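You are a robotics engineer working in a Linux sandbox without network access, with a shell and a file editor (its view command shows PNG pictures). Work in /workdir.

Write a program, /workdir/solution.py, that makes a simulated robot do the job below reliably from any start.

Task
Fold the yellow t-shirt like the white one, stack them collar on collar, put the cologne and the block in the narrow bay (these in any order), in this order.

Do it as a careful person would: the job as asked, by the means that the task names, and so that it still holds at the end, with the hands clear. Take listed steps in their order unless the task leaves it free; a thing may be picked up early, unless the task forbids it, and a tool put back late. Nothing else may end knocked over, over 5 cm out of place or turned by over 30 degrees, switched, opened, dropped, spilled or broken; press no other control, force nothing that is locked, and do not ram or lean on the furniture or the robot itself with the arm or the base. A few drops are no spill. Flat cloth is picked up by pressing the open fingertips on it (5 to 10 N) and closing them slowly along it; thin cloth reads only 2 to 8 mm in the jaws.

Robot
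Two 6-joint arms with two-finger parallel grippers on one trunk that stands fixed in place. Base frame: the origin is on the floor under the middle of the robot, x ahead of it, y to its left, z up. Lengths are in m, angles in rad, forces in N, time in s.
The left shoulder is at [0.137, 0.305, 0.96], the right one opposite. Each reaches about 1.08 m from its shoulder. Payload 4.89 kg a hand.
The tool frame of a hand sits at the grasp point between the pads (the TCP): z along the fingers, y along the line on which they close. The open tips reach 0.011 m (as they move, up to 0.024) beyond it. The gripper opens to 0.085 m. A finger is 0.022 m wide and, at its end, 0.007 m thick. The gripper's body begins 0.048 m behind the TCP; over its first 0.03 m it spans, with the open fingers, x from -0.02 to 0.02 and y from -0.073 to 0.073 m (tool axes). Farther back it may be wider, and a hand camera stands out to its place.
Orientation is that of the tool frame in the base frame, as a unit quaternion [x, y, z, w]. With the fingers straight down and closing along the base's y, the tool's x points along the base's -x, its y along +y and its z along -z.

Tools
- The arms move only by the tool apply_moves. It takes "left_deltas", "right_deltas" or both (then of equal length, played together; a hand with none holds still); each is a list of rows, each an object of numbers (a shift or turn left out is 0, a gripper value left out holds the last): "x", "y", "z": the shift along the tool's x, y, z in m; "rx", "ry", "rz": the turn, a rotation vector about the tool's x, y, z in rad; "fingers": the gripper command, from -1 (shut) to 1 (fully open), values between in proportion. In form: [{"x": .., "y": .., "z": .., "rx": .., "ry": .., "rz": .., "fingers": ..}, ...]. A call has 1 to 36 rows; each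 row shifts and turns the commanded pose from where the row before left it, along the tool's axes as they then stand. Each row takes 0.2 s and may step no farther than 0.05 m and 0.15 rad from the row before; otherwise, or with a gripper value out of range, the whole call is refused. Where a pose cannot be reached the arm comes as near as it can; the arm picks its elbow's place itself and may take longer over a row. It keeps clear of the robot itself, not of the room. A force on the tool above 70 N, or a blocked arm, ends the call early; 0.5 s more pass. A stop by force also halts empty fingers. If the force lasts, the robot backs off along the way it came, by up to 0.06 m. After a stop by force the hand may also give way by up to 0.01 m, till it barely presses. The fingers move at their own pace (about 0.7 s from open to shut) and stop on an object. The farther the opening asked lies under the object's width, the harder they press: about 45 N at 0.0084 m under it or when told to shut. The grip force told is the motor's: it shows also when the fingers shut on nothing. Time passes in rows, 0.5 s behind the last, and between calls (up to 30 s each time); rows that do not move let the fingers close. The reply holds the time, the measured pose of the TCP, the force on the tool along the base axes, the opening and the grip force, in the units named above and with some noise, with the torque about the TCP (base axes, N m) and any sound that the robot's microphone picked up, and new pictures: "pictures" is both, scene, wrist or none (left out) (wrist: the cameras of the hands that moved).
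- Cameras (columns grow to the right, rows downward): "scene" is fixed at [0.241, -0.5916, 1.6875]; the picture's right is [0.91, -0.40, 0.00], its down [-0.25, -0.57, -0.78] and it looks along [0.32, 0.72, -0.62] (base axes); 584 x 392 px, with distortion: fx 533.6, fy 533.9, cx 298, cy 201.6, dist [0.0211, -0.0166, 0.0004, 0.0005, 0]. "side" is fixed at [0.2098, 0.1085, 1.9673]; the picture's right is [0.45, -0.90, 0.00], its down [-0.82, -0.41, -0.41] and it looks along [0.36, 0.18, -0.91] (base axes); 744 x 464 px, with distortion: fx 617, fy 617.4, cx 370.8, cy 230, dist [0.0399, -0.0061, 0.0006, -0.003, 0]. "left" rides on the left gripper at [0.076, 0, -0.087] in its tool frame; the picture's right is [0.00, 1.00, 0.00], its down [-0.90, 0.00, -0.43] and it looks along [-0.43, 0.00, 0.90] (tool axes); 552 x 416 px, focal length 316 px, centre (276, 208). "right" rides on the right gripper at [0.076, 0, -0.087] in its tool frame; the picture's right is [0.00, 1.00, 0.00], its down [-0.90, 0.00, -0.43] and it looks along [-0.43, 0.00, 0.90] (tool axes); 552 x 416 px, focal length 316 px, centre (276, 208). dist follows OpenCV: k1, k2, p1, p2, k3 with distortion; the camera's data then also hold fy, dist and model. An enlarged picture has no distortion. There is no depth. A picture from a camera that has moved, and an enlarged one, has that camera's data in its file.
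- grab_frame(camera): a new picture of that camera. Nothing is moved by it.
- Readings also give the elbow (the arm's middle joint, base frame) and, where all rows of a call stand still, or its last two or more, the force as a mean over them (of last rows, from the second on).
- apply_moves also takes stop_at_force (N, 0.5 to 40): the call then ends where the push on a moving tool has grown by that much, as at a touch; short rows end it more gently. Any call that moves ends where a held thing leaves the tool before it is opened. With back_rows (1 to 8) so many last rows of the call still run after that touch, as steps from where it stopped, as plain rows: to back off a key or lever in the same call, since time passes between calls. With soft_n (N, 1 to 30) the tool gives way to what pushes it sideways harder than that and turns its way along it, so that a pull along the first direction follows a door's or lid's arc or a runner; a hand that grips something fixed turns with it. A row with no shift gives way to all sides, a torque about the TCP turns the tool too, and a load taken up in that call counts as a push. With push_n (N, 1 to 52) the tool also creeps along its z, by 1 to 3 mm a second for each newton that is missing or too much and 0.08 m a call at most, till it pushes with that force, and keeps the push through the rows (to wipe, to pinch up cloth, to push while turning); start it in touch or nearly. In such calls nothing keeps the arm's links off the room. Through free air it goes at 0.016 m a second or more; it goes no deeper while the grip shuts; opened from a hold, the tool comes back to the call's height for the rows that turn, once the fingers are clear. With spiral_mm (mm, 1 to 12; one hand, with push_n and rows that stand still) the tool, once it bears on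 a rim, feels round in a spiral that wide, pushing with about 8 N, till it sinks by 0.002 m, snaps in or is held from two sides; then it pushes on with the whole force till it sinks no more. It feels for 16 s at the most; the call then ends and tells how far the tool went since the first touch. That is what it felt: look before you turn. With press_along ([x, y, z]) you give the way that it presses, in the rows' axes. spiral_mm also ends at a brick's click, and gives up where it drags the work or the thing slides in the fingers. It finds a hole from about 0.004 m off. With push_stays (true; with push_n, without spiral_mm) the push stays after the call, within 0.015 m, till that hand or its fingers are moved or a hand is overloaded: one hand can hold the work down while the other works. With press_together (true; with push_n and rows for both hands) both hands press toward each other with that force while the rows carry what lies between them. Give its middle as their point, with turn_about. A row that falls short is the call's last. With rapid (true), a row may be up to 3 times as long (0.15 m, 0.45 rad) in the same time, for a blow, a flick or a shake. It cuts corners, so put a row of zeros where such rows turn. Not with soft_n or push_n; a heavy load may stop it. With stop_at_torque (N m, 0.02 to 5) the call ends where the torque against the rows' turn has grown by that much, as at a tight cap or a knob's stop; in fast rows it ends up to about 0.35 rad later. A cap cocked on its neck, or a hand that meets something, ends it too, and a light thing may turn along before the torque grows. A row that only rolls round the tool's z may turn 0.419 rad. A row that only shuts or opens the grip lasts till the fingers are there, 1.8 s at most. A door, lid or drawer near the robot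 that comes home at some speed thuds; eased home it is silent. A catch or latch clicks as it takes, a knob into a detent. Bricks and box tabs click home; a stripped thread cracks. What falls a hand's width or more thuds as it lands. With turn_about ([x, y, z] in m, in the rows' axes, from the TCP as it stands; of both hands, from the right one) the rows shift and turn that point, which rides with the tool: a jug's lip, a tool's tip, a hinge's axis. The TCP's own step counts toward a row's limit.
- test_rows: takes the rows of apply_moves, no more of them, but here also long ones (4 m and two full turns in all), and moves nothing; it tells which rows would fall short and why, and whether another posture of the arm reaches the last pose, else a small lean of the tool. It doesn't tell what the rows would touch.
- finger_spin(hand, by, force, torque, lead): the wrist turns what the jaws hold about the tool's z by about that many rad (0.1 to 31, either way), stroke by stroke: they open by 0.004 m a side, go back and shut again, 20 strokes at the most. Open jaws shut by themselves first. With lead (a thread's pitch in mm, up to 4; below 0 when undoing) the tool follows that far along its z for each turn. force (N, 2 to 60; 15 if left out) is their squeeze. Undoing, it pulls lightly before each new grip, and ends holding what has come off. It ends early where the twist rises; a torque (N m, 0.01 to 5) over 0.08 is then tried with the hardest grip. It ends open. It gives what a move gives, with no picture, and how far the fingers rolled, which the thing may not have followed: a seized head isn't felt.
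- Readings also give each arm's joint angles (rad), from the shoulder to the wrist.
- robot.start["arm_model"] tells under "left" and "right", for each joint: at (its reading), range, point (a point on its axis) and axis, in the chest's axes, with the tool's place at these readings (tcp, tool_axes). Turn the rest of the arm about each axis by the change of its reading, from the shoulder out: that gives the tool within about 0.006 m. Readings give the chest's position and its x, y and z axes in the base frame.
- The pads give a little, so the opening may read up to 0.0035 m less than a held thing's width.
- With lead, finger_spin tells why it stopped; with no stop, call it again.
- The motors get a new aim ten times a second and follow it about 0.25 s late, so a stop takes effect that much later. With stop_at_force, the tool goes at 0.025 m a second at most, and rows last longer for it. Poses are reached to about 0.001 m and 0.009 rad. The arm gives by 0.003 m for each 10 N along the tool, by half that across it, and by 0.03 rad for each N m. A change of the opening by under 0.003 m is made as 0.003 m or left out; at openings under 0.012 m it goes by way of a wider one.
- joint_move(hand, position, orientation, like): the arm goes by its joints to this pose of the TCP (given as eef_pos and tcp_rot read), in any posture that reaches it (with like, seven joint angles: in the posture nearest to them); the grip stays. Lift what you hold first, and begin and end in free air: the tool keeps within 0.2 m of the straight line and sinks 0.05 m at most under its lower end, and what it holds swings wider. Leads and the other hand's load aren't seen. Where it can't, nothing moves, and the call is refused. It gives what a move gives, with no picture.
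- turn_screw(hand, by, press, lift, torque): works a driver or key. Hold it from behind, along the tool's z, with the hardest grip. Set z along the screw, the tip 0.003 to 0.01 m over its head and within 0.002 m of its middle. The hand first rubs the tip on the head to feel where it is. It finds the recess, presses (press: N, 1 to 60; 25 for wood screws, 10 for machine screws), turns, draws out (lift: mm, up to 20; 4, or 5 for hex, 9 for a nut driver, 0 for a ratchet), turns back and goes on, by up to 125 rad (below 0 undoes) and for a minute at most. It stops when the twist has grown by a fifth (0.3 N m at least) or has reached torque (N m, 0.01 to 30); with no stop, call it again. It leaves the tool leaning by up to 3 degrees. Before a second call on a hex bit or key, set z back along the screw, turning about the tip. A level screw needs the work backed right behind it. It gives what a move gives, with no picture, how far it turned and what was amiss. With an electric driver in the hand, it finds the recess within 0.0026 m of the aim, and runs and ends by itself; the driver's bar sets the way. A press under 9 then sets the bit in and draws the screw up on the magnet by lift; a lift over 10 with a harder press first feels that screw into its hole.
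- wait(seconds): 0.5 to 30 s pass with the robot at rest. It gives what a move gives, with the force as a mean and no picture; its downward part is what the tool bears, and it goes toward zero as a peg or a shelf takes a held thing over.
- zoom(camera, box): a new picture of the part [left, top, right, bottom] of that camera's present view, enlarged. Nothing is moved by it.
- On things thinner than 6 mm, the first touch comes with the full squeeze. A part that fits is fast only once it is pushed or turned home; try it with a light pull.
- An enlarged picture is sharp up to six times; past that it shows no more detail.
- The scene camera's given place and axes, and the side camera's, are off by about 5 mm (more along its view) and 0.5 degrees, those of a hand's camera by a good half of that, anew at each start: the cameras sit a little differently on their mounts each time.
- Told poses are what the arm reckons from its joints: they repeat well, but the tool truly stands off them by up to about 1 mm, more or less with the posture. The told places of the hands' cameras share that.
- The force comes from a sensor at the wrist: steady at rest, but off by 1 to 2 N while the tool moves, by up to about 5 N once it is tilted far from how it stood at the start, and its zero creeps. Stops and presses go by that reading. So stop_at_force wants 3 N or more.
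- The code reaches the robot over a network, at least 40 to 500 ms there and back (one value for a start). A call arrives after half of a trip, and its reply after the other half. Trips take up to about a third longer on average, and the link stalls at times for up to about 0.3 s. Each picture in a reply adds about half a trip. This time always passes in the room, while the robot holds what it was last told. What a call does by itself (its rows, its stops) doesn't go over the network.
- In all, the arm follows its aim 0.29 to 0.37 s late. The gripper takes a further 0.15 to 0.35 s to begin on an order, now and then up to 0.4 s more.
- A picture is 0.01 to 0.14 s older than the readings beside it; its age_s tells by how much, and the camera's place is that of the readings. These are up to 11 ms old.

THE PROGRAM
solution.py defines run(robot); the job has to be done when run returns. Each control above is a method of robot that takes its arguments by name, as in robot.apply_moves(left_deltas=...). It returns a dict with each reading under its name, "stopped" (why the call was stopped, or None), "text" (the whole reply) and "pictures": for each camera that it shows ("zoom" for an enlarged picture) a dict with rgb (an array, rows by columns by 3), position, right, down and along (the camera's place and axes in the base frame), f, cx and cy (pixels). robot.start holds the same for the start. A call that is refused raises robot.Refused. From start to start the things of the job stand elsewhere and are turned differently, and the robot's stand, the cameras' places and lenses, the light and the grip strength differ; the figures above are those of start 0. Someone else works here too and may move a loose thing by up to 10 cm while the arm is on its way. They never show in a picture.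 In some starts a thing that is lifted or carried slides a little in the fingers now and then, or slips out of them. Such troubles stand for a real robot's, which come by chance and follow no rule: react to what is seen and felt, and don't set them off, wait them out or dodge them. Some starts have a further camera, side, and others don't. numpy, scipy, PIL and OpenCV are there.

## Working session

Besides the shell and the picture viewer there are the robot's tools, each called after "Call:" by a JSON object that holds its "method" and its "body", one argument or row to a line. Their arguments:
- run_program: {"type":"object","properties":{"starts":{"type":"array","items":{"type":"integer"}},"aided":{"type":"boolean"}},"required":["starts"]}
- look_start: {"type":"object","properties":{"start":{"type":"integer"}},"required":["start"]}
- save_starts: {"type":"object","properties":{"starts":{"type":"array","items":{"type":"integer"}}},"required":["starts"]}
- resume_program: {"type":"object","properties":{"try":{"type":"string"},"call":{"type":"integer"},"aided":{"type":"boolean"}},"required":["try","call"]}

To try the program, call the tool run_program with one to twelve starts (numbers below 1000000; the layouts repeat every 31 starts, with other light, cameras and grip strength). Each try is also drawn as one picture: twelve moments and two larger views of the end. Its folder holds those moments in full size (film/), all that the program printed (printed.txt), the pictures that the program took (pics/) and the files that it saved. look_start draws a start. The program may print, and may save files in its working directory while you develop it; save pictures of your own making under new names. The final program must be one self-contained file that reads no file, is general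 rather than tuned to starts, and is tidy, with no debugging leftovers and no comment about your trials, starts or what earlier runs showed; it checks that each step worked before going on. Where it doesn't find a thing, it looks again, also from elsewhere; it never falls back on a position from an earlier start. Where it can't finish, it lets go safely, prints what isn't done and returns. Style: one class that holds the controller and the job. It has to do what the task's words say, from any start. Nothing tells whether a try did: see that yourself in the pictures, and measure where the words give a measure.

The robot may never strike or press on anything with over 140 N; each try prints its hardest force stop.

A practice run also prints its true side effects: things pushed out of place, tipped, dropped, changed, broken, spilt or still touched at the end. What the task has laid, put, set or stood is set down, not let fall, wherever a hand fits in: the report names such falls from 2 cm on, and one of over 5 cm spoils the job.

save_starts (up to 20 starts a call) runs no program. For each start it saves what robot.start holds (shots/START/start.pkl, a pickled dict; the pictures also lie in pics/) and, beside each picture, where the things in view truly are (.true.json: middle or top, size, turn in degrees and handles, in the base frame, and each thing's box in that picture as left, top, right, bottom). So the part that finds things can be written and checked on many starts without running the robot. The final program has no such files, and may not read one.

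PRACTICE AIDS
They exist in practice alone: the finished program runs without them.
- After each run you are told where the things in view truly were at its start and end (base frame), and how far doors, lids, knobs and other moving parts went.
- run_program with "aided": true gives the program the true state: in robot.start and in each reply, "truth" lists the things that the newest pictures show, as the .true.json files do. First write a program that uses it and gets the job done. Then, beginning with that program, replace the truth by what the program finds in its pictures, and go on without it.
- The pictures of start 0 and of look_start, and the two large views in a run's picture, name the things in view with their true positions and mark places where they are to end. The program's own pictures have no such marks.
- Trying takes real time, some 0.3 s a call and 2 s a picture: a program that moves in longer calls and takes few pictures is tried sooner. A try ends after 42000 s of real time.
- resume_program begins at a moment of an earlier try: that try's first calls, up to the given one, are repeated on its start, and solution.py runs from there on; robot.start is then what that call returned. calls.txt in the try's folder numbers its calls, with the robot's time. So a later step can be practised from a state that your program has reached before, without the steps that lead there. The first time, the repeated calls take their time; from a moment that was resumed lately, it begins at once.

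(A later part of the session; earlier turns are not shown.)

```bash
cd /workdir; cat src/a_core.py
```

```text
"""Fold the yellow t-shirt, stack it on the white one and put cologne and block into the narrow bay."""
import cv2
import numpy as np
from scipy import ndimage, optimize, spatial
from scipy.spatial.transform import Rotation

HANDS = ('left', 'right')
UP = np.array([0.0, 0.0, 1.0])
TIP = 0.024                      # the shut fingertips reach this far beyond the TCP
OPEN = 0.085
MOST_LEAN = 1.4
CAMERA = np.array([0.076, 0.0, -0.087])
FINGERS_DOWN = np.diag([-1.0, 1.0, -1.0])
TRAY_HEIGHT, PILE_HEIGHT, TRAY_FLOOR = 0.034, 0.022, 0.004
BLOCK_SIDE = 0.04
BOTTLE_RADIUS, CAP_RADIUS, BOTTLE_HEIGHT = 0.018, 0.0108, 0.09
MAP_STEP = 0.001
STITCH = 0.035                   # how much darker a row of stitches is than the cloth beside it

# Half of the flat shirt's outline (along from the hem, across from the middle), and the edges between its points.
PATTERN = np.array([(0.0, 0.0), (0.0, 0.149), (0.253, 0.152), (0.244, 0.187), (0.331, 0.243), (0.403, 0.135),
                    (0.44, 0.054), (0.427, 0.03), (0.423, 0.0)])
EDGES = ('hem', 'side', 'armpit', 'cuff', 'sleeve', 'shoulder', 'collar', 'collar')
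HALFWAY = 0.205                  # the shirt is folded in two this far from the hem,
CREASE = 0.093                   # and its sides are folded under along lines this far from the middle
SIDE_GRIPS = (0.178, 0.018)      # such a line is held at these distances from the first fold
PLEAT = 0.018                    # a pinch draws this much cloth into the jaws from either side
SHAPES = dict(flat=(PATTERN, EDGES),
              halved=(np.array([(HALFWAY, 0.0), (HALFWAY, 0.15), *PATTERN[2:]]), ('fold', *EDGES[1:])),
              folded=(np.array([(HALFWAY, 0.0), (HALFWAY, CREASE), (0.421, CREASE), *PATTERN[6:]]), ('fold', 'side', *EDGES[5:])))

# Ways to hang the shirt between the hands: the likely and the longest span, the length that hangs down, and half
# of the outline that it covers once it is laid down, from the middle between the hands. One of the pairs of places
# 'next' should then lie within 'reach' of the hands. 'finish' is the end of the way down: (way left, height).
PLAIN_FINISH = [(0.13, 0.17), (0.02, 0.045), (0.0, 0.015)]
CORNER_HOLD = dict(span=0.37, longest=0.5, hang=0.31, half=[(0.02, 0.22), (-0.2, 0.2), (-0.3, 0.08)],
                   next=[[(-0.28, -0.05), (-0.28, 0.05)]], reach=1.04, finish=PLAIN_FINISH)
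SHOULDER_HOLD = dict(span=0.28, longest=0.4, hang=0.385, half=(PATTERN[1:7] - [0.38, 0])[::-1],
                     next=[[(-0.175, 0.135), (-0.175, -0.135)]], reach=0.97, finish=PLAIN_FINISH)
HEM_HOLD = dict(span=0.23, longest=0.31, hang=0.425, half=[0.015, 0] - PATTERN[1:7] * [1, -1],
                next=[[(-0.19, 0.135), (-0.19, -0.135)]], reach=0.97, finish=PLAIN_FINISH)
HALF_HOLD = dict(span=0.27, longest=0.32, hang=0.225, half=[HALFWAY + PLEAT, 0] - SHAPES['halved'][0][1:7] * [1, -1],
                 next=[[(PLEAT - grip, y) for grip in SIDE_GRIPS] for y in (CREASE, -CREASE)], reach=0.97,
                 finish=[(0.13, 0.125), (0.05, 0.05), (0.015, 0.02)])

# The way of the hands over the pile: (across, height). It lays one side down, turns back and ends with the other.
SIDE_LAY = [(0.1, 0.335), (-0.013, 0.23), (-0.096, 0.183), (-0.055, 0.152), (0.015, 0.061), (0.06, 0.028), (0.075, 0.019)]


class Failed(Exception):
    """A step could not be done."""


class Slipped(Exception):
    """A hand has lost its hold on the cloth."""


def unit(v):
    v = np.asarray(v, float)
    return v / np.maximum(np.linalg.norm(v, axis=-1, keepdims=True), 1e-9)


def heading(angle):
    return np.stack([np.cos(angle), np.sin(angle)], -1)


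def angle_of(v):
    return np.arctan2(v[..., 1], v[..., 0])


def left_of(v):
    return np.stack([-v[..., 1], v[..., 0]], -1)


def wrap(angle):
    return (angle + np.pi) % (2 * np.pi) - np.pi


def length(v):
    return np.linalg.norm(v, axis=-1)


def at_height(xy, z):
    xy = np.asarray(xy, float)
    return np.concatenate([xy, np.broadcast_to(z, xy.shape[:-1])[..., None]], -1)


def disc(radius):
    return cv2.getStructuringElement(cv2.MORPH_ELLIPSE, (2 * int(radius) + 1,) * 2)


def morph(mask, operation, radius):
    return cv2.morphologyEx(mask.astype(np.uint8), operation, disc(radius)) > 0


def largest(mask):
    count, labels, stats, _ = cv2.connectedComponentsWithStats(mask.astype(np.uint8))
    return labels == 1 + np.argmax(stats[1:, cv2.CC_STAT_AREA]) if count > 1 else mask & False


class Job:
    """Controller and job.

    A hand pose is the vector [x, y, z, yaw, lean x, lean y, opening]: the place of the fingertips, the way
    that the hand camera faces, the lean of the fingers away from straight down, and the opening of the jaws.
    """

    def __init__(self, robot):
        self.robot = robot
        self.state = robot.start
        self.arms = {hand: self.measure_arm(hand) for hand in HANDS}
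        self.opening = {hand: self.state[hand + '_grip_width'] for hand in HANDS}
        self.baseline = unit(self.arms['left']['base'] - self.arms['right']['base'])[:2]
        self.z = 0.75
        self.table = self.tray = self.pile = self.bay = None
        self.things, self.gains = {}, {}
        self.shirt_at = self.shirt_outline = self.tray_home = self.twist = None
        self.shirt_top = 0.08

    def note(self, text):
        print('%6.1f s: %s' % (self.state['clock'], text), flush=True)

    # ---------------------------------------------------------------- kinematics

    def measure_arm(self, hand):
        """Link lengths and joint ranges from the robot's own arm model."""
        model, joints = self.state['arm_model'][hand], [0, 1, 3, 4, 5, 6]
        point = np.array(model['point'])[joints] + self.state['chest position']
        axis = np.array(model['axis'])[joints]
        tcp = np.array(model['tcp']) + self.state['chest position']
        return dict(base=point[0], side=-np.sign(axis[0][2]), limits=np.array(model['range'])[joints],
                    upper=length(np.cross(point[2] - point[1], axis[1])),
                    fore=length(np.cross(point[3] - point[2], axis[1])),
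                    offset=(point[4] - point[0]) @ axis[1], wrist=abs((point[5] - point[4]) @ axis[4]),
                    tool=abs((tcp - point[4]) @ axis[5]))

    @staticmethod
    def frame(pose):
        """TCP position and rotation matrix of one pose or of an array of poses."""
        flat = np.reshape(pose, (-1, 7))
        swing = Rotation.from_rotvec(at_height(-left_of(flat[:, 4:6]), 0.0))
        turn = (swing * Rotation.from_rotvec(flat[:, 3:4] * UP)).as_matrix() @ FINGERS_DOWN
        turn = turn.reshape(np.shape(pose)[:-1] + (3, 3))
        return pose[..., :3] - TIP * turn[..., 2], turn

    def bearing(self, hand, point):
        return angle_of(np.asarray(point)[..., :2] - self.arms[hand]['base'][:2])

    def distance(self, hand, point):
        return length(np.asarray(point)[..., :2] - self.arms[hand]['base'][:2])

    def pose(self, hand, point, yaw, tilt=0.0, opening=None):
        """A pose that is tilted about the jaws' line; the yaw is unwound to lie within the wrist's range."""
        bearing = self.bearing(hand, point)
        return np.array([*point, bearing + wrap(yaw - bearing), *(tilt * heading(yaw)),
                         self.opening[hand] if opening is None else opening])

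    def now(self, hand):
        """The measured pose of a hand."""
        turn = Rotation.from_quat(self.state[hand + '_tcp_rot'])
        along = turn.apply(UP)
        lean = unit(along[:2]) * np.arccos(np.clip(-along[2], -1, 1))
        facing = (Rotation.from_rotvec(at_height(left_of(lean), 0.0)) * turn).apply([-1.0, 0, 0])
        pose = self.pose(hand, np.array(self.state[hand + '_eef_pos']) + TIP * along, angle_of(facing))
        pose[4:6] = lean
        return pose

    def joints(self, hand, pose):
        """Joint angles, spare reach, and the chain shoulder, elbow, wrists, TCP, camera."""
        arm = self.arms[hand]
        tcp, turn = self.frame(pose)
        along, across = turn[..., 2], turn[..., 0]
        centre = tcp - arm['tool'] * along
        radius = np.maximum(self.distance(hand, centre), abs(arm['offset']) + 1e-6)
        azimuth = self.bearing(hand, centre) - np.arcsin(arm['offset'] / radius)
        out, normal = at_height(heading(azimuth), 0.0), at_height(left_of(heading(azimuth)), 0.0)
        hinge = unit(np.cross(along, normal))
        wrist = centre - arm['wrist'] * hinge
        far, high = ((wrist - arm['base']) * out).sum(-1), wrist[..., 2] - arm['base'][2]
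        span = np.hypot(far, high)
        upper, fore = arm['upper'], arm['fore']
        bend = np.arccos(np.clip((span ** 2 - upper ** 2 - fore ** 2) / (2 * upper * fore), -1, 1))
        lift = np.arctan2(far, high) - np.arctan2(fore * np.sin(bend), upper + fore * np.cos(bend))
        pitch = lift + bend - np.arctan2((hinge * out).sum(-1), hinge[..., 2]) + np.pi / 2
        roll = np.arctan2((np.cross(hinge, across) * along).sum(-1), -(hinge * across).sum(-1))
        angles = np.stack([-arm['side'] * azimuth, lift, bend, (pitch + 1.3) % (2 * np.pi) - 1.3,
                           np.arccos(np.clip(-arm['side'] * (along * normal).sum(-1), -1, 1)),
                           arm['side'] * roll], -1)
        shoulder = arm['base'] + arm['offset'] * normal
        elbow = arm['base'] + upper * (out * np.sin(lift)[..., None] + UP * np.cos(lift)[..., None])
        chain = [shoulder, elbow + arm['offset'] * normal, elbow, wrist - arm['offset'] * normal, wrist, centre,
                 tcp - 0.05 * along, tcp + turn @ CAMERA]
        return angles, upper + fore - span, np.stack(chain, -2)

    def feasible(self, hand, pose, spare=0.008):
        """Whether the arm reaches these poses and keeps off the table and the wall behind it."""
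        angles, left, chain = self.joints(hand, pose)
        limits = self.arms[hand]['limits']
        good = (left >= spare) & (np.sin(angles[..., 4]) > 0.45)
        good &= ((angles > limits[:, 0] + 0.12) & (angles < limits[:, 1] - 0.12)).all(-1)
        good &= (chain[..., 3:6, 2].min(-1) > self.z + 0.125) & (chain[..., 7, 2] > self.z + 0.042)
        if self.table:
            good &= self.on_table(chain[..., :2])[..., 1].max(-1) < self.table['size'][1] - 0.075
        return good

    def leaned(self, hand, poses, spare=0.008):
        """How far each pose must lean away from the shoulder to be reached (nan where nothing helps)."""
        amounts = np.arange(0.0, MOST_LEAN, 0.05)
        trials = np.repeat(poses[..., None, :], len(amounts), -2)
        trials[..., 4:6] += heading(self.bearing(hand, poses))[..., None, :] * amounts[:, None]
        good = self.feasible(hand, trials, spare) & (length(trials[..., 4:6]) < MOST_LEAN)
        return np.where(good.any(-1), amounts[good.argmax(-1)], np.nan)

    def within_reach(self, hand, pose):
        """The pose with as much outward lean as it needs."""
        pose = np.array(pose, float)
        pose[4:6] += heading(self.bearing(hand, pose)) * np.nan_to_num(self.leaned(hand, pose), nan=0.6)
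        return pose

    def body(self, hand, pose):
        """Points along the links of an arm."""
        chain = self.joints(hand, pose)[2]
        steps = np.linspace(0, 1, 8)[:, None]
        return np.concatenate([chain[..., None, i, :] * (1 - steps) + chain[..., None, i + 1, :] * steps
                               for i in range(chain.shape[-2] - 1)], -2)

    def arm_gap(self, poses):
        """Room between the two arms, less what the robot keeps free round its links, for each pair of poses."""
        one, other = (self.body(hand, poses[hand]) for hand in HANDS)
        radii = np.repeat([0.135, 0.06, 0.065, 0.05, 0.05, 0.045, 0.035], 8)
        return (length(one[..., None, :] - other[..., None, :, :]) - radii - radii[:, None]).min((-1, -2))

    def keep_apart(self, dense):
        """Lean the hands outward where the arms would come too close: that draws a wrist back and lifts an elbow."""
        need = {hand: np.zeros(len(dense[hand])) for hand in HANDS}

        def with_lean(hand, amounts):
            return dense[hand] + np.pad(heading(self.bearing(hand, dense[hand])) * amounts[:, None], ((0, 0), (4, 1)))

        for _ in range(16):
            now = {hand: with_lean(hand, need[hand]) for hand in HANDS}
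            gap = self.arm_gap(now)
            if gap[1:].min(initial=1) >= 0.005:
                break
            gains = []
            for hand in HANDS:
                trial = with_lean(hand, need[hand] + 0.1)
                allowed = self.feasible(hand, trial, 0.0) & (length(trial[:, 4:6]) < MOST_LEAN) & (gap < 0.005)
                gains.append((self.arm_gap({**now, hand: trial}) - gap) * allowed)
            for i, hand in enumerate(HANDS):
                need[hand] += 0.1 * ((np.argmax(gains, 0) == i) & (gains[i] > 0.001))
        for hand in HANDS:
            spare = np.maximum(MOST_LEAN - length(dense[hand][:, 4:6]), 0)
            dense[hand] = with_lean(hand, np.minimum(self.ramped(need[hand]), spare))

    # ---------------------------------------------------------------- motion

    def read(self, reply):
        if 'left_eef_pos' in reply:
            self.state = reply
        return reply

    def move(self, paths, speed=0.24, rest=0, **options):
        """Play lists of poses (equally many for each hand) and return why the motion was stopped, if it was."""
        ends = {hand: [self.now(hand)] + [np.asarray(p, float) for p in path] for hand, path in paths.items()}
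        dense = {hand: [ends[hand][0]] for hand in paths}
        for leg in range(len(next(iter(paths.values())))):
            count = 1
            for hand in paths:
                a, b = ends[hand][leg:leg + 2]
                count = max(count, length(self.frame(b)[0] - self.frame(a)[0]) / (0.2 * speed),
                            np.hypot(b[3] - a[3], length(b[4:6] - a[4:6])) / 0.135, abs(b[6] - a[6]) / 0.03)
            for hand in paths:
                dense[hand] += list(np.linspace(*ends[hand][leg:leg + 2], int(np.ceil(count - 0.02)) + 1)[1:])
        dense = {hand: self.keep_in_reach(hand, np.array(poses)) for hand, poses in dense.items()}
        if len(dense) == 2:
            self.keep_apart(dense)
        rows = self.rows(dense)
        for hand in paths:
            rows[hand] += [{}] * rest
        for first in range(0, len(next(iter(rows.values()))), 36):
            batch = {hand + '_deltas': rows[hand][first:first + 36] for hand in paths}
            reply = self.read(self.robot.apply_moves(**batch, **options))
            for hand in paths:
                told = [row['fingers'] for row in batch[hand + '_deltas'] if 'fingers' in row]
                if told:
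                    self.opening[hand] = (told[-1] + 1) / 2 * OPEN
            if reply['stopped']:
                return reply['stopped']
        if any(length(self.now(hand)[:3] - dense[hand][-1, :3]) > 0.03 for hand in paths):
            return 'a hand fell short'
        return None

    def keep_in_reach(self, hand, poses):
        """Add outward lean, smoothly, wherever a path would leave the arm's reach."""
        need = self.ramped(np.nan_to_num(self.leaned(hand, poses, 0.003)))
        need = np.minimum(need, np.maximum(MOST_LEAN - length(poses[:, 4:6]), 0))
        poses[:, 4:6] += heading(self.bearing(hand, poses)) * need[:, None]
        return poses

    @staticmethod
    def ramped(need):
        """The least values along a path that cover the needs, change gently and begin at zero."""
        index = np.arange(len(need))
        return np.maximum((need * (index > 0) - 0.06 * abs(index[:, None] - index)).max(1), 0) * (index > 0)

    def rows(self, dense):
        """Rows for apply_moves; a step that is too long for one row is split."""
        frames = {hand: self.frame(poses) for hand, poses in dense.items()}
        rows = {hand: [] for hand in dense}
        for i in range(len(next(iter(dense.values()))) - 1):
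            steps = {hand: (tcp[i + 1] - tcp[i], Rotation.from_matrix(turn[i].T @ turn[i + 1]).as_rotvec())
                     for hand, (tcp, turn) in frames.items()}
            parts = max(1, *(int(np.ceil(max(length(s) / 0.0498, length(t) / 0.149))) for s, t in steps.values()))
            for hand, (shift, turn) in steps.items():
                for part in range(parts):
                    axes = frames[hand][1][i] @ Rotation.from_rotvec(turn * part / parts).as_matrix()
                    values = np.concatenate([axes.T @ shift, turn]) / parts
                    row = dict(zip(('x', 'y', 'z', 'rx', 'ry', 'rz'), map(float, values)))
                    if abs(dense[hand][i + 1, 6] - dense[hand][i, 6]) > 1e-5:
                        row['fingers'] = float(np.clip(2 * dense[hand][i + 1, 6] / OPEN - 1, -1, 1))
                    rows[hand].append(row)
        return rows

    @staticmethod
    def shifted(pose, by=(0, 0, 0), z=None, opening=None):
        pose = np.array(pose, float)
        pose[:len(by)] += by
        if z is not None:
            pose[2] = z
        if opening is not None:
            pose[6] = opening
        return pose

    def route(self, hand, goal, clearance=0.15):
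        """Three poses that take a hand up, across and down to its goal."""
        start = self.now(hand)
        level = self.z + clearance
        return [self.within_reach(hand, self.shifted(start, z=level)) if start[2] < level - 0.01 else start,
                self.within_reach(hand, self.shifted(goal, z=level)) if goal[2] < level - 0.01 else goal, goal]

    def home(self, hand):
        base = self.arms[hand]['base']
        return self.pose(hand, [base[0] + 0.36, base[1], self.z + 0.3], 0.0, opening=OPEN)

    def travel(self, goals, clearance=0.15):
        """Take hands to their goals through free air; an idle hand that is in the way goes home meanwhile."""
        paths = {hand: self.route(hand, goal, clearance) for hand, goal in goals.items()}
        for idle in set(HANDS) - set(goals):
            busy, = goals
            stations = [self.now(busy), *paths[busy]]
            between = np.concatenate([np.linspace(a, b, 4) for a, b in zip(stations, stations[1:])])
            if self.arm_gap({busy: between, idle: self.now(idle)}).min() < 0.05:
                self.move({idle: self.route(idle, self.home(idle), 0.2)})
        return self.move(paths)

    def touch_down(self, hands, depth, force=5.0):
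        """Lower hands by at most depth; true if they met something."""
        return bool(self.move({hand: [self.shifted(self.now(hand), [0, 0, -depth])] for hand in hands},
                              speed=0.05, stop_at_force=force))

    def width(self, hand):
        return self.state[hand + '_grip_width']
```

```bash
cd /workdir; cat src/b_see.py src/c_things.py
```

```text
    # ---------------------------------------------------------------- pictures

    @staticmethod
    def project(picture, points):
        """Pixel places of points in the base frame."""
        offset = np.asarray(points, float) - picture['position']
        depth = np.maximum(offset @ picture['along'], 1e-3)
        x, y = offset @ picture['right'] / depth, offset @ picture['down'] / depth
        if picture.get('dist') is not None:
            k1, k2, p1, p2, k3 = picture['dist']
            r2 = np.minimum(x * x + y * y, 1.0)
            gain = 1 + k1 * r2 + k2 * r2 ** 2 + k3 * r2 ** 3
            x, y = (x * gain + 2 * p1 * x * y + p2 * (r2 + 2 * x * x),
                    y * gain + p1 * (r2 + 2 * y * y) + 2 * p2 * x * y)
        pixels = np.stack([picture['cx'] + picture['f'] * x, picture['cy'] + picture.get('fy', picture['f']) * y], -1)
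        return np.clip(pixels, -1e4, 1e4)

    @staticmethod
    def ray(picture, pixels):
        pixels = np.asarray(pixels, float)
        x, y = (pixels[..., 0] - picture['cx']) / picture['f'], (pixels[..., 1] - picture['cy']) / picture['f']
        return unit(x[..., None] * picture['right'] + y[..., None] * picture['down'] + picture['along'])

    def unproject(self, picture, pixels, z):
        """Where the rays through pixels meet the level z."""
        ray = self.ray(picture, pixels)
        return (picture['position'] + ray * ((z - picture['position'][2]) / np.minimum(ray[..., 2:], -0.05)))[..., :2]

    def prepare(self, picture, camera):
        """Add to a picture the mask of the pixels that the robot does not hide."""
        picture = dict(picture)
        hidden = np.zeros(picture['rgb'].shape[:2], np.uint8)
        for hand in HANDS:
            pose = self.now(hand)
            tcp, turn = self.frame(pose)
            gap = self.width(hand) / 2
            for side in (-1, 1):
                box = [[x, side * y, z] for x, z, ys in ((0.014, 0.026 - 0.15 * gap, (gap - 0.003, gap + 0.012)),
                                                         (0.022, -0.02, (gap - 0.006, gap + 0.03)),
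                                                         (0.024, -0.06, (0.0, 0.075)))
                       for y in ys for x in (x, -x)]
                pixels = self.project(picture, tcp + np.array(box) @ turn.T)
                cv2.fillConvexPoly(hidden, cv2.convexHull(pixels.astype(np.int32)), 1)
            if hand != camera:
                for point in self.body(hand, pose):
                    depth = (point - picture['position']) @ picture['along']
                    if depth > 0.1:
                        centre = tuple(int(v) for v in self.project(picture, point))
                        cv2.circle(hidden, centre, int(picture['f'] * 0.08 / depth), 1, -1)
        picture['free'] = ~morph(hidden, cv2.MORPH_DILATE, max(1, picture['f'] / 70))
        return self.balanced(picture, camera)

    def balanced(self, picture, camera):
        """The picture with its colour cast taken out, so that the table is grey."""
        if self.table:
            grid = self.grid(self.table['corner'] + self.table['size'] / 2 @ self.table['axes'], 1.4, 0.01)
            rgb, valid = self.rectify(picture, grid, self.z)
            bare = valid & (self.table_margin(grid) > 0.02) & (np.ptp(rgb, axis=-1) < 0.25 * rgb.max(-1))
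            if self.tray:
                bare &= self.outside(self.tray, grid) > 0.02
            if bare.sum() > 150:
                grey = np.median(rgb[bare], 0)
                self.gains[camera] = grey.mean() / grey
        return dict(picture, rgb=picture['rgb'].astype(np.float32) * np.float32(self.gains.get(camera, 1.0)))

    def snap(self, camera):
        return self.prepare(self.read(self.robot.grab_frame(camera=camera))['pictures'][camera], camera)

    @staticmethod
    def grid(centre, size, step):
        """Table places of the cells of a square map; seen from above, x runs along its columns."""
        ticks = (np.arange(int(size / step)) + 0.5) * step - size / 2
        return np.stack(np.meshgrid(centre[0] + ticks, centre[1] - ticks), -1)

    @staticmethod
    def place_of(grid, cells):
        step = grid[0, 1, 0] - grid[0, 0, 0]
        return grid[0, 0] + np.asarray(cells, float) * [step, -step]

    @staticmethod
    def cell_of(grid, places):
        step = grid[0, 1, 0] - grid[0, 0, 0]
        return (np.asarray(places) - grid[0, 0]) / [step, -step]

    def rectify(self, picture, grid, z):
        """The picture as a map of the level z, and where it is valid."""
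        pixels = self.project(picture, at_height(grid, z)).astype(np.float32)
        colour = cv2.remap(picture['rgb'], pixels, None, cv2.INTER_CUBIC, borderMode=cv2.BORDER_REPLICATE)
        return colour.astype(np.float32), cv2.remap(picture['free'].astype(np.uint8), pixels, None, cv2.INTER_NEAREST) > 0

    @staticmethod
    def coloured(rgb, colour):
        """Mask of the pixels of one of the job's colours."""
        r, g, b = np.moveaxis(cv2.GaussianBlur(rgb.astype(np.float32), (0, 0), 0.8) + 4, -1, 0)
        if colour == 'yellow':
            return (b < 0.56 * r) & (b < 0.62 * g) & (g > 0.66 * r) & (g < 1.04 * r) & (r > 40)
        if colour == 'red':
            return (g < 0.62 * r) & (b < 0.64 * r) & (b > 0.68 * g) & (r > 45)
        if colour == 'orange':
            return (g < 0.64 * r) & (b < 0.5 * r) & (r > 60)
        if colour == 'teal':
            return (r < 0.78 * g) & (b > 0.82 * g) & (b < 1.25 * g) & (g < 135)
        return (r < 0.77 * b) & (g < 0.92 * b) & (g > 0.68 * b)

    def blob(self, picture, colour):
        """Pixel at the middle of the largest patch of a colour, or None."""
        patch = largest(morph(self.coloured(picture['rgb'], colour) & picture['free'], cv2.MORPH_OPEN, 2))
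        return np.argwhere(patch).mean(0)[::-1] if patch.sum() > 250 else None

    def view_pose(self, hand, target, height, yaw=None):
        """A reachable pose from which the hand camera looks at a table place as steeply as it can."""
        bearing = self.bearing(hand, target)
        options = np.array([(back, tilt, h) for back in np.arange(-0.04, 0.5, 0.02)
                            for tilt in np.arange(-0.3, 1.1, 0.05) for h in height * np.array([1.0, 0.9, 0.8])])
        back, tilt, h = options.T
        off_axis = np.arctan2(back, h) - tilt - 0.445
        facing = bearing if yaw is None else yaw
        poses = np.zeros((len(options), 7))
        poses[:, 3], poses[:, 4:6], poses[:, 6] = facing, tilt[:, None] * heading(facing), OPEN
        tcp, turn = self.frame(poses)
        poses[:, :3] = at_height(target - back[:, None] * heading(facing), self.z + h) - tcp - turn @ CAMERA
        cost = abs(np.arctan2(back, h)) + 4 * abs(off_axis + 0.16) + 1.5 * (1 - h / height)
        cost[~self.feasible(hand, poses, 0.02) | (self.distance(hand, poses) < 0.3)] = np.inf
        if not np.isfinite(cost.min()):
            raise Failed('no place to look from')
        return poses[cost.argmin()]

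    def nearer_hand(self, point):
        return min(HANDS, key=lambda hand: self.distance(hand, point))

    def look(self, target, height=0.5, hand=None):
        hand = hand or self.nearer_hand(target)
        self.travel({hand: self.view_pose(hand, np.asarray(target), height)})
        return self.snap(hand)

    # ---------------------------------------------------------------- the table and what stands on it

    def on_table(self, points):
        """Coordinates along the table's front edge and from there to the wall."""
        return (np.asarray(points) - self.table['corner']) @ self.table['axes'].T

    def table_margin(self, points):
        inside = self.on_table(points)
        return np.minimum(inside, self.table['size'] - inside).min(-1)

    def fit_table(self, pictures, heap):
        """The rectangle round the heap that best holds the table's colour."""
        step = 0.005
        grid = self.grid(heap, 2.4, step)
        votes, weights = np.zeros(grid.shape[:2]), np.full(grid.shape[:2], 1e-3)
        ring = abs(length(grid - heap) - 0.19) < 0.06
        for picture in pictures:
            rgb, valid = self.rectify(picture, grid, self.z)
            wanted = np.any([self.coloured(rgb, c) for c in ('yellow', 'teal')], 0)
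            logs = np.log(cv2.GaussianBlur(rgb, (0, 0), 1.0) + 4)
            tint, light = logs[..., 0] + logs[..., 1] - 2 * logs[..., 2], logs.mean(-1)
            sample = valid & ~morph(wanted, cv2.MORPH_DILATE, 3) & (ring if (ring & valid).sum() > 800 else True)
            sample &= tint < np.percentile(tint[sample], 30) + 0.06
            like = (abs(tint - np.median(tint[sample])) < 0.11) & (abs(light - np.median(light[sample])) < 0.4)
            weight = valid * (picture['f'] / length(at_height(grid, self.z) - picture['position']) / 500) ** 2
            weight = weight * (4.0 if picture.get('dist') is None else 1.0)
            votes += weight * np.where(like | wanted, 1.0, -1.0)
            weights += weight
        score = (votes / weights - 0.15 * (weights < 2e-3)).astype(np.float32)
        middle = len(score) // 2

        def best_box(angle):
            spin = cv2.getRotationMatrix2D((middle - 0.5, middle - 0.5), -np.degrees(angle), 1)
            turned = cv2.warpAffine(score, spin, score.shape, borderValue=-0.15)
            top, bottom, left, right = middle - 20, middle + 20, middle - 20, middle + 20
            for _ in range(3):
                line = turned[top:bottom].sum(0)
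                left, right = middle - 1 - np.cumsum(line[middle - 1::-1]).argmax(), middle + 1 + np.cumsum(line[middle:]).argmax()
                line = turned[:, left:right].sum(1)
                top, bottom = middle - 1 - np.cumsum(line[middle - 1::-1]).argmax(), middle + 1 + np.cumsum(line[middle:]).argmax()
            return turned[top:bottom, left:right].sum(), angle, (left, right, top, bottom)

        angle = max(best_box(a) for a in np.radians(np.arange(-45, 45, 3)))[1]
        _, angle, (left, right, top, bottom) = max(best_box(a) for a in angle + np.radians(np.arange(-2, 2.1, 0.25)))
        axes = np.array([heading(angle), left_of(heading(angle))])
        size = np.array([right - left, bottom - top]) * step
        centre = heap + np.array([(left + right) / 2 - middle, middle - (top + bottom) / 2]) * step @ axes
        if size[1] > size[0]:
            axes, size = axes[::-1], size[::-1]
        back = axes[1] * np.sign(axes[1] @ centre)
        axes = np.array([-left_of(back), back])
        self.table = dict(corner=centre - size / 2 @ axes, axes=axes, size=size)

    def fit_rectangle(self, grid, mask):
        """Centre, long direction and (length, width) of the smallest rectangle round a mask."""
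        corners = self.place_of(grid, cv2.boxPoints(cv2.minAreaRect(np.argwhere(mask)[:, ::-1].astype(np.float32))))
        sides = sorted([corners[1] - corners[0], corners[2] - corners[1]], key=length, reverse=True)
        return dict(centre=corners.mean(0), along=unit(sides[0]), size=length(np.array(sides)))

    @staticmethod
    def within(box, points):
        """Coordinates of points along and across a rectangle, from its centre."""
        return (np.asarray(points) - box['centre']) @ np.array([box['along'], left_of(box['along'])]).T

    def outside(self, box, points):
        """Distance of points from a rectangle, negative within it."""
        over = abs(self.within(box, points)) - box['size'] / 2
        return length(np.maximum(over, 0)) + np.minimum(over.max(-1), 0)

    def fit_tray(self, picture, near):
        """Find the tray and its narrow bay; false if the picture does not show all of it."""
        grid = self.grid(near, 0.8, 0.001)
        rgb, valid = self.rectify(picture, grid, self.z + TRAY_HEIGHT)
        teal = largest(morph(self.coloured(rgb, 'teal') & valid, cv2.MORPH_OPEN, 4))
        if teal.sum() < 15000:
            return False
        tray = self.fit_rectangle(grid, teal)
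        inner = self.outside(tray, grid) < 0
        if (inner & ~valid).sum() > 0.06 * inner.sum() or abs(tray['size'][0] / tray['size'][1] - 1.47) > 0.12:
            self.tray = self.tray or tray
            return False
        along, across = np.moveaxis(self.within(tray, grid), -1, 0)
        if along[teal].mean() > 0:
            tray['along'], along = -tray['along'], -along
        strip = teal & (abs(across) < 0.4 * tray['size'][1])
        ticks = np.round((along[strip] + tray['size'][0] / 2) * 1000).astype(int).clip(0)
        profile = np.bincount(ticks, rgb[strip].sum(-1)) / np.maximum(np.bincount(ticks), 1)
        ridge = ndimage.gaussian_filter1d(profile, 1) - ndimage.median_filter(profile, 15)
        divider = (60 + ridge[60:100].argmax()) / 1000
        self.tray = tray
        self.bay = dict(centre=tray['centre'] + tray['along'] * (divider - tray['size'][0]) / 2,
                        along=left_of(tray['along']), size=np.array([tray['size'][1] - 0.006, divider - 0.004]))
        return True

    def fit_pile(self, picture):
        """Find the folded white shirt in the tray; its direction 'along' points to its collar."""
        grid = self.grid(self.tray['centre'], 0.5, 0.001)
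        rgb, valid = self.rectify(picture, grid, self.z + PILE_HEIGHT)
        inner = (self.outside(self.tray, grid) < -0.008) & valid
        bright = inner & (rgb[..., 0] > 0.88 * rgb[..., 1]) & (rgb[..., 0] > 0.55 * np.percentile(rgb[inner][:, 0], 90))
        shirt = ndimage.binary_fill_holes(largest(morph(bright, cv2.MORPH_OPEN, 3)))
        if shirt.sum() < 20000:
            return False
        pile = self.fit_rectangle(grid, shirt)
        along = self.within(pile, grid[shirt])[:, 0]
        rim = pile['size'][0] / 2 - 0.02
        if (along > rim).sum() > (along < -rim).sum():
            pile['along'] = -pile['along']
        self.pile = pile
        return True

    def silhouette(self, picture, place, rings, count=16, yaw=0.0):
        """Outline in a picture of an upright solid, given by its rings (radius, height)."""
        rim = heading(yaw + (np.arange(count) + 0.5) * 2 * np.pi / count)
        points = np.concatenate([at_height(place + radius * rim, height) for radius, height in rings])
        return cv2.convexHull(self.project(picture, points).astype(np.float32))

    def fit_block(self, picture, pixels, z):
        """(quality, place, yaw) of the cube whose outline best matches red pixels."""
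        hull = cv2.convexHull(pixels.astype(np.float32))
        radius = (BLOCK_SIDE - 0.002) / 2 ** 0.5

        def mismatch(v):
            model = self.silhouette(picture, v[:2], [(radius, z + 0.001), (radius, z + BLOCK_SIDE)], 4, v[2])
            common = cv2.intersectConvexConvex(hull, model)[0]
            return 1 - common / (cv2.contourArea(hull) + cv2.contourArea(model) - common)

        middle, fits = self.unproject(picture, pixels.mean(0), z + 0.028), []
        for start in at_height(np.tile(middle, (3, 1)), [0.0, 0.52, 1.05]):
            simplex = start + np.vstack([np.zeros(3), np.diag([0.006, 0.006, 0.25])])
< truncated lines 267-304 >
... label in 1 + np.argsort(-sizes)[:6]:
            pixels = np.argwhere(labels == label)[:, ::-1]
            if not (0.008 * scale) ** 2 < len(pixels) < (0.1 * scale) ** 2:
                continue
            fit = (self.fit_block if name == 'block' else self.fit_cologne)(picture, pixels, z)
            on_table = self.table_margin(fit[1]) > -0.01 and self.outside(self.tray, fit[1]) > 0
            if self.outside(self.bay, fit[1]) < 0 if in_bay else on_table:
                best = max(best, fit, key=lambda fit: fit[0])
        return best

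    # ---------------------------------------------------------------- survey

    def survey(self):
        """Find the table, its height, the tray and the loose things."""
        pictures = [self.prepare(picture, camera) for camera, picture in self.state['pictures'].items()]
        heap = self.unproject(*self.search('yellow', pictures), self.z + 0.025)
        tray = self.unproject(*self.search('teal', pictures), self.z + 0.015)
        views = {self.nearer_hand(heap): heap}
        self.travel({hand: self.view_pose(hand, views[hand], 0.5) if hand in views else self.home(hand)
                     for hand in HANDS}, 0.26)
        close = self.snap(self.nearer_hand(heap))
        pixel = self.blob(close, 'yellow')
        if pixel is None:
            raise Failed('the yellow t-shirt is not where it seemed to be')
        self.shirt_at = self.unproject(close, pixel, self.z + 0.025)
        pictures += [close, self.look(tray, 0.45), self.snap('scene')]
        self.fit_table(pictures, self.shirt_at)
        self.fit_tray(pictures[-2], tray)
        self.feel_table(pictures[-3:-1])
        self.find_tray(tray, pictures[-2])
        far_end = self.shirt_at + 0.25 * unit(self.shirt_at - self.tray['centre'])
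        pictures.append(self.look(far_end, 0.5))
        self.fit_table(pictures, self.shirt_at)
        for name in ('cologne', 'block'):
            self.find_thing(name, [pictures[-1], self.balanced(close, None)])

    def search(self, colour, pictures):
        """A picture that shows a colour and the pixel; the hands look around if the fixed cameras do not."""
        for picture in pictures:
            if picture.get('dist') is not None and self.blob(picture, colour) is not None:
                return picture, self.blob(picture, colour)
        for bearing in (0.0, 0.5, -0.5):
            for hand in HANDS:
                picture = self.look(self.arms[hand]['base'][:2] + 0.75 * heading(bearing), 0.5, hand)
                if self.blob(picture, colour) is not None:
                    return picture, self.blob(picture, colour)
        raise Failed('nothing %s in sight' % colour)

    def feel_table(self, pictures):
        """Take the table's height by touching a bare place of it."""
        grid = self.grid(self.shirt_at, 1.2, 0.005)
        bare = np.zeros(grid.shape[:2], bool)
        for picture in pictures:
            rgb, valid = self.rectify(picture, grid, self.z)
            plain = np.ptp(rgb, axis=-1) < 0.2 * rgb.max(-1)
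            bare |= morph(valid & plain & (self.table_margin(grid) > 0), cv2.MORPH_ERODE, 8)
        room = ndimage.distance_transform_edt(bare) * 0.005 + 0.04
        if self.tray:
            room = np.minimum(room, self.outside(self.tray, grid))
        reach = np.minimum(*(self.distance(hand, grid) for hand in HANDS))
        worth = np.where(bare & (self.on_table(grid)[..., 1] < self.table['size'][1] - 0.2), np.minimum(room, 0.12), -1)
        spot = grid[np.unravel_index((worth - np.maximum(reach - 0.85, 0) - 0.01 * reach).argmax(), worth.shape)]
        hand = self.nearer_hand(spot)
        above = self.pose(hand, at_height(spot, self.z + 0.12), self.bearing(hand, spot), opening=0.0)
        self.travel({hand: self.within_reach(hand, above)})
        if not self.touch_down([hand], 0.24):
            raise Failed('the table was not felt')
        self.z = self.now(hand)[2] + 0.0003 * self.state[hand + '_force'][2]
        self.note('the table is %.3f m high' % self.z)

    def find_tray(self, near, picture=None):
        """Measure tray, bay and white shirt, looking again from other places until a picture shows them well."""
        for height, shift in ((0.45, 0.0), (0.52, 0.0), (0.5, 0.08), (0.5, -0.08), (0.42, 0.0)):
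            picture = picture or self.look(near + shift * self.table['axes'][1], height)
            if self.fit_tray(picture, near) and self.fit_pile(picture):
                return
            near, picture = self.tray['centre'] if self.tray else near, None
        raise Failed('the tray with the white t-shirt was not found')

    def find_thing(self, name, pictures=()):
        """Locate the block or the cologne on the table, looking along all of it if need be."""
        places = [self.things[name]['place']] if name in self.things else []
        places += [self.table['corner'] + self.table['size'] * [u, v] @ self.table['axes']
                   for v in (0.35, 0.7) for u in (0.6, 0.85, 0.35, 0.1)]
        pictures = list(pictures)
        while pictures or places:
            quality, place, yaw = self.fit_thing(name, pictures.pop(0) if pictures else self.look(places.pop(0), 0.45))
            if quality > 0.6:
                self.things[name] = dict(place=place, yaw=yaw)
                return
        raise Failed('the %s was not found standing on the table' % name)

    # ---------------------------------------------------------------- the cologne and the block

    def clearance(self, poses, ignore=None):
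        """Least distance of fingers, knuckles and camera from the tray and the loose things."""
        tcp, turn = self.frame(poses)
        gap = poses[..., 6, None, None] / 2
        fixed = np.array([[x, side * y, z] for side in (-1, 1) for x in (-1, 1) for x, y, z in (
            (0.011 * x, 0.008, 0.022), (0.011 * x, 0.016, -0.012), (0.02 * x, 0.034, -0.05))]
            + [CAMERA + [0.02, y, 0.015] for y in (-0.025, 0.025)] + [[0.045, 0, -0.15], [0.045, 0, -0.22]])
        spread = np.sign(fixed[:, 1:2]) * (np.arange(len(fixed)) < 12)[:, None] * [0, 1, 0]
        points = tcp[..., None, :] + np.einsum('...ij,...kj->...ki', turn, fixed + gap * spread)
        height = points[..., 2] - self.z
        gaps = [np.maximum(self.outside(self.tray, points[..., :2]), height - TRAY_HEIGHT)] if ignore != 'tray' else []
        for name, thing in self.things.items():
            if name != ignore:
                top = BLOCK_SIDE if name == 'block' else BOTTLE_HEIGHT
                gaps.append(np.maximum(length(points[..., :2] - thing['place']) - 0.028, height - top))
        return np.min(gaps, axis=(0, -1)) if gaps else np.ones(poses.shape[:-1])

    def upright_poses(self, hand, place, z, yaws, tilts, opening):
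        """All combinations of yaws and tilts at one place."""
        yaws, tilts = np.meshgrid(self.bearing(hand, place) + wrap(yaws - self.bearing(hand, place)), tilts, indexing='ij')
        poses = np.zeros(yaws.shape + (7,))
        poses[..., :3], poses[..., 3], poses[..., 6] = at_height(place, z), yaws, opening
        poses[..., 4:6] = tilts[..., None] * heading(yaws)
        return poses

    def plan_carry(self, name, hand, goal, in_bay=False):
        """Grip and set-down poses with the same tilt, so that the thing stays upright; (cost, grip, set-down)."""
        thing, tilts = self.things[name], np.arange(0.0, 0.66, 0.05)
        any_yaw = np.radians(np.arange(0, 360, 10))
        z, size = (0.011, BLOCK_SIDE) if name == 'block' else (0.03, 2 * BOTTLE_RADIUS)
        grips = self.upright_poses(hand, thing['place'], self.z + z,
                                   thing['yaw'] + np.arange(4) * np.pi / 2 if name == 'block' else any_yaw, tilts, size + 0.026)
        downs = self.upright_poses(hand, goal, self.z + z + in_bay * TRAY_FLOOR,
                                   angle_of(self.tray['along']) + any_yaw, tilts, size + 0.012)

        def cost(poses, room):
            lifted = poses + np.eye(7)[2] * 0.06
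            good = self.feasible(hand, poses) & self.feasible(hand, lifted) & (room > 0.003)
            turn = abs(poses[..., 3] - self.bearing(hand, poses))
            return np.where(good, 0.08 * turn + 25 * np.maximum(0.025 - room, 0), np.inf)

        pick = cost(grips, self.clearance(grips, name)) + tilts
        if self.shirt_outline is not None and not in_bay:
            tips = grips[..., None, :2] + left_of(heading(grips[..., None, 3])) * (size / 2 + 0.018) * [[1], [-1]]
            pick += 25 * np.maximum(0.025 - length(tips[..., None, :] - self.shirt_outline).min((-1, -2)), 0)
        if in_bay:
            others = {other: thing for other, thing in self.things.items() if other != name}
            self.things, known = others, self.things
            put = cost(downs, self.clearance(downs, 'tray'))
            self.things = known
            askew = abs(heading(downs[..., 3]) @ self.bay['along'])
            put += np.where(askew < 0.55, askew, np.inf)
        else:
            put = cost(downs, self.clearance(downs, name))
        tilt = (pick.min(0) + put.min(0)).argmin()
        return (pick[:, tilt].min() + put[:, tilt].min(),
                grips[pick[:, tilt].argmin(), tilt], downs[put[:, tilt].argmin(), tilt])

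    def carry(self, name, goal, in_bay=False):
        """Pick up the block or the cologne and stand it at the goal; false if the grip failed or was lost."""
        size = BLOCK_SIDE if name == 'block' else 2 * BOTTLE_RADIUS
        for _ in range(4):
            (cost, grip, down), hand = min(((self.plan_carry(name, h, goal, in_bay), h) for h in HANDS),
                                           key=lambda plan: plan[0][0])
            if not np.isfinite(cost):
                raise Failed('no hand can take the %s there' % name)
            above = self.shifted(grip, z=self.z + (0.1 if name == 'block' else 0.125), opening=OPEN)
            self.travel({hand: self.within_reach(hand, above)})
            fit, before = self.fit_thing(name, self.snap(hand)), self.things[name]['place']
            if fit[0] < 0.6:
                self.find_thing(name)
                continue
            self.things[name] = dict(place=fit[1], yaw=fit[2])
            if length(fit[1] - before) < 0.015:
                break
        else:
            return False
        cost, grip, down = self.plan_carry(name, hand, goal, in_bay)
        if not np.isfinite(cost):
            return False
        self.move({hand: [self.within_reach(hand, self.shifted(grip, z=above[2] - 0.02))]})
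        if self.move({hand: [self.shifted(grip, [0, 0, 0.05]), grip]}, stop_at_force=8):
            self.let_go(hand, grip[6])
            return False
        self.move({hand: [self.shifted(grip, opening=size - 0.012)]}, rest=4)
        self.move({hand: [self.shifted(grip, [0, 0, 0.02], opening=size - 0.012)]})
        if not size - 0.008 < self.width(hand) < size + 0.005:
            self.touch_down([hand], 0.02)
            self.let_go(hand, grip[6])
            return False
        way = self.carry_route(name, hand, grip, down)
        self.move({hand: [self.shifted(pose, opening=size - 0.012) for pose in way]}, speed=0.15)
        held = self.width(hand) > size - 0.01
        if held:
            self.move({hand: [self.shifted(down, [0, 0, -0.008], opening=size - 0.012)]}, speed=0.05, stop_at_force=4)
            held = self.width(hand) > size - 0.01
        self.things[name] = dict(place=self.now(hand)[:2], yaw=self.things[name]['yaw'] + down[3] - grip[3])
        self.let_go(hand, down[6])
        return held

    def carry_route(self, name, hand, grip, down):
        """Poses for a carried thing: low over the bare table, higher over what lies in the way."""
        poses = np.linspace(grip, down, int(length(down[:2] - grip[:2]) / 0.03) + 2)
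        poses[:, 4:6] = length(grip[4:6]) * heading(poses[:, 3])
        places, rise = poses[:, :2], np.full(len(poses), 0.02)
        rise[self.outside(self.tray, places) < 0.06] = TRAY_HEIGHT + 0.025
        if self.shirt_outline is not None:
            rise[length(places[:, None] - self.shirt_outline).min(1) < 0.075] = self.shirt_top + 0.02
        for other, thing in self.things.items():
            if other != name:
                top = (BLOCK_SIDE if other == 'block' else BOTTLE_HEIGHT) + 0.02
                rise = np.where(length(places - thing['place']) < 0.085, np.maximum(rise, top), rise)
        poses[:, 2] = grip[2] + ndimage.maximum_filter1d(rise, 3)
        return [*poses, self.shifted(down, [0, 0, 0.022])]

    def let_go(self, hand, opening):
        """Open the jaws, then lift the hand clear."""
        pose = self.shifted(self.now(hand), opening=opening)
        self.move({hand: [pose]}, rest=3)
        self.move({hand: [self.shifted(pose, [0, 0, 0.04]), self.within_reach(hand, self.shifted(pose, z=self.z + 0.15))]})

    def clear_work_area(self):
        """Park the cologne and the block where neither the shirt nor the hands will touch them."""
        busy = [self.shirt_outline[::4], np.linspace(self.shirt_at, self.pile['centre'], 6)]
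        for hold, side in ((SHOULDER_HOLD, 1), (SHOULDER_HOLD, -1), (HALF_HOLD, None)):
            plan = self.plan_lay(hold, side, things=False)
            busy += [plan['cover']] + [point + back * unit(self.arms[hand]['base'][:2] - point) for back in (0.1, 0.2)
                                       for hand in HANDS for point in [np.array(plan[hand])]]
        busy = np.concatenate(busy)
        spots = self.grid(self.shirt_at, 2.0, 0.02).reshape(-1, 2)
        spots = spots[(self.table_margin(spots) > 0.045) & (self.outside(self.tray, spots) > 0.055)]
        reach = {hand: self.distance(hand, spots) for hand in HANDS}
        fetchable = np.any([(reach[h] < 0.97) & (reach[h] > 0.35) for h in HANDS
                            if self.distance(h, self.bay['centre']) < 0.95], 0)
        room = np.minimum(length(spots[:, None] - busy).min(1), 0.2)
        for name in sorted(self.things, key=lambda n: length(self.things[n]['place'] - self.shirt_at), reverse=True):
            for _ in range(4):
                place = self.things[name]['place']
                other, = (thing['place'] for n, thing in self.things.items() if n != name)
                worth = np.where(fetchable & (length(spots - other) > 0.11), room - 0.06 * length(spots - place), -1)
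                ready = min(self.plan_carry(name, hand, self.bay['centre'], True)[0] for hand in HANDS) < np.inf
                if ready and length(place - busy).min() > min(0.15, room[worth.argmax()] - 0.025):
                    break
                goal = next((spots[i] for i in np.argsort(-worth)[:200]
                             if min(self.plan_carry(name, hand, spots[i])[0] for hand in HANDS) < 1.0), None)
                if goal is None:
                    break
                self.note('parking the %s' % name)
                if self.carry(name, goal):
                    break
                self.find_thing(name)
```

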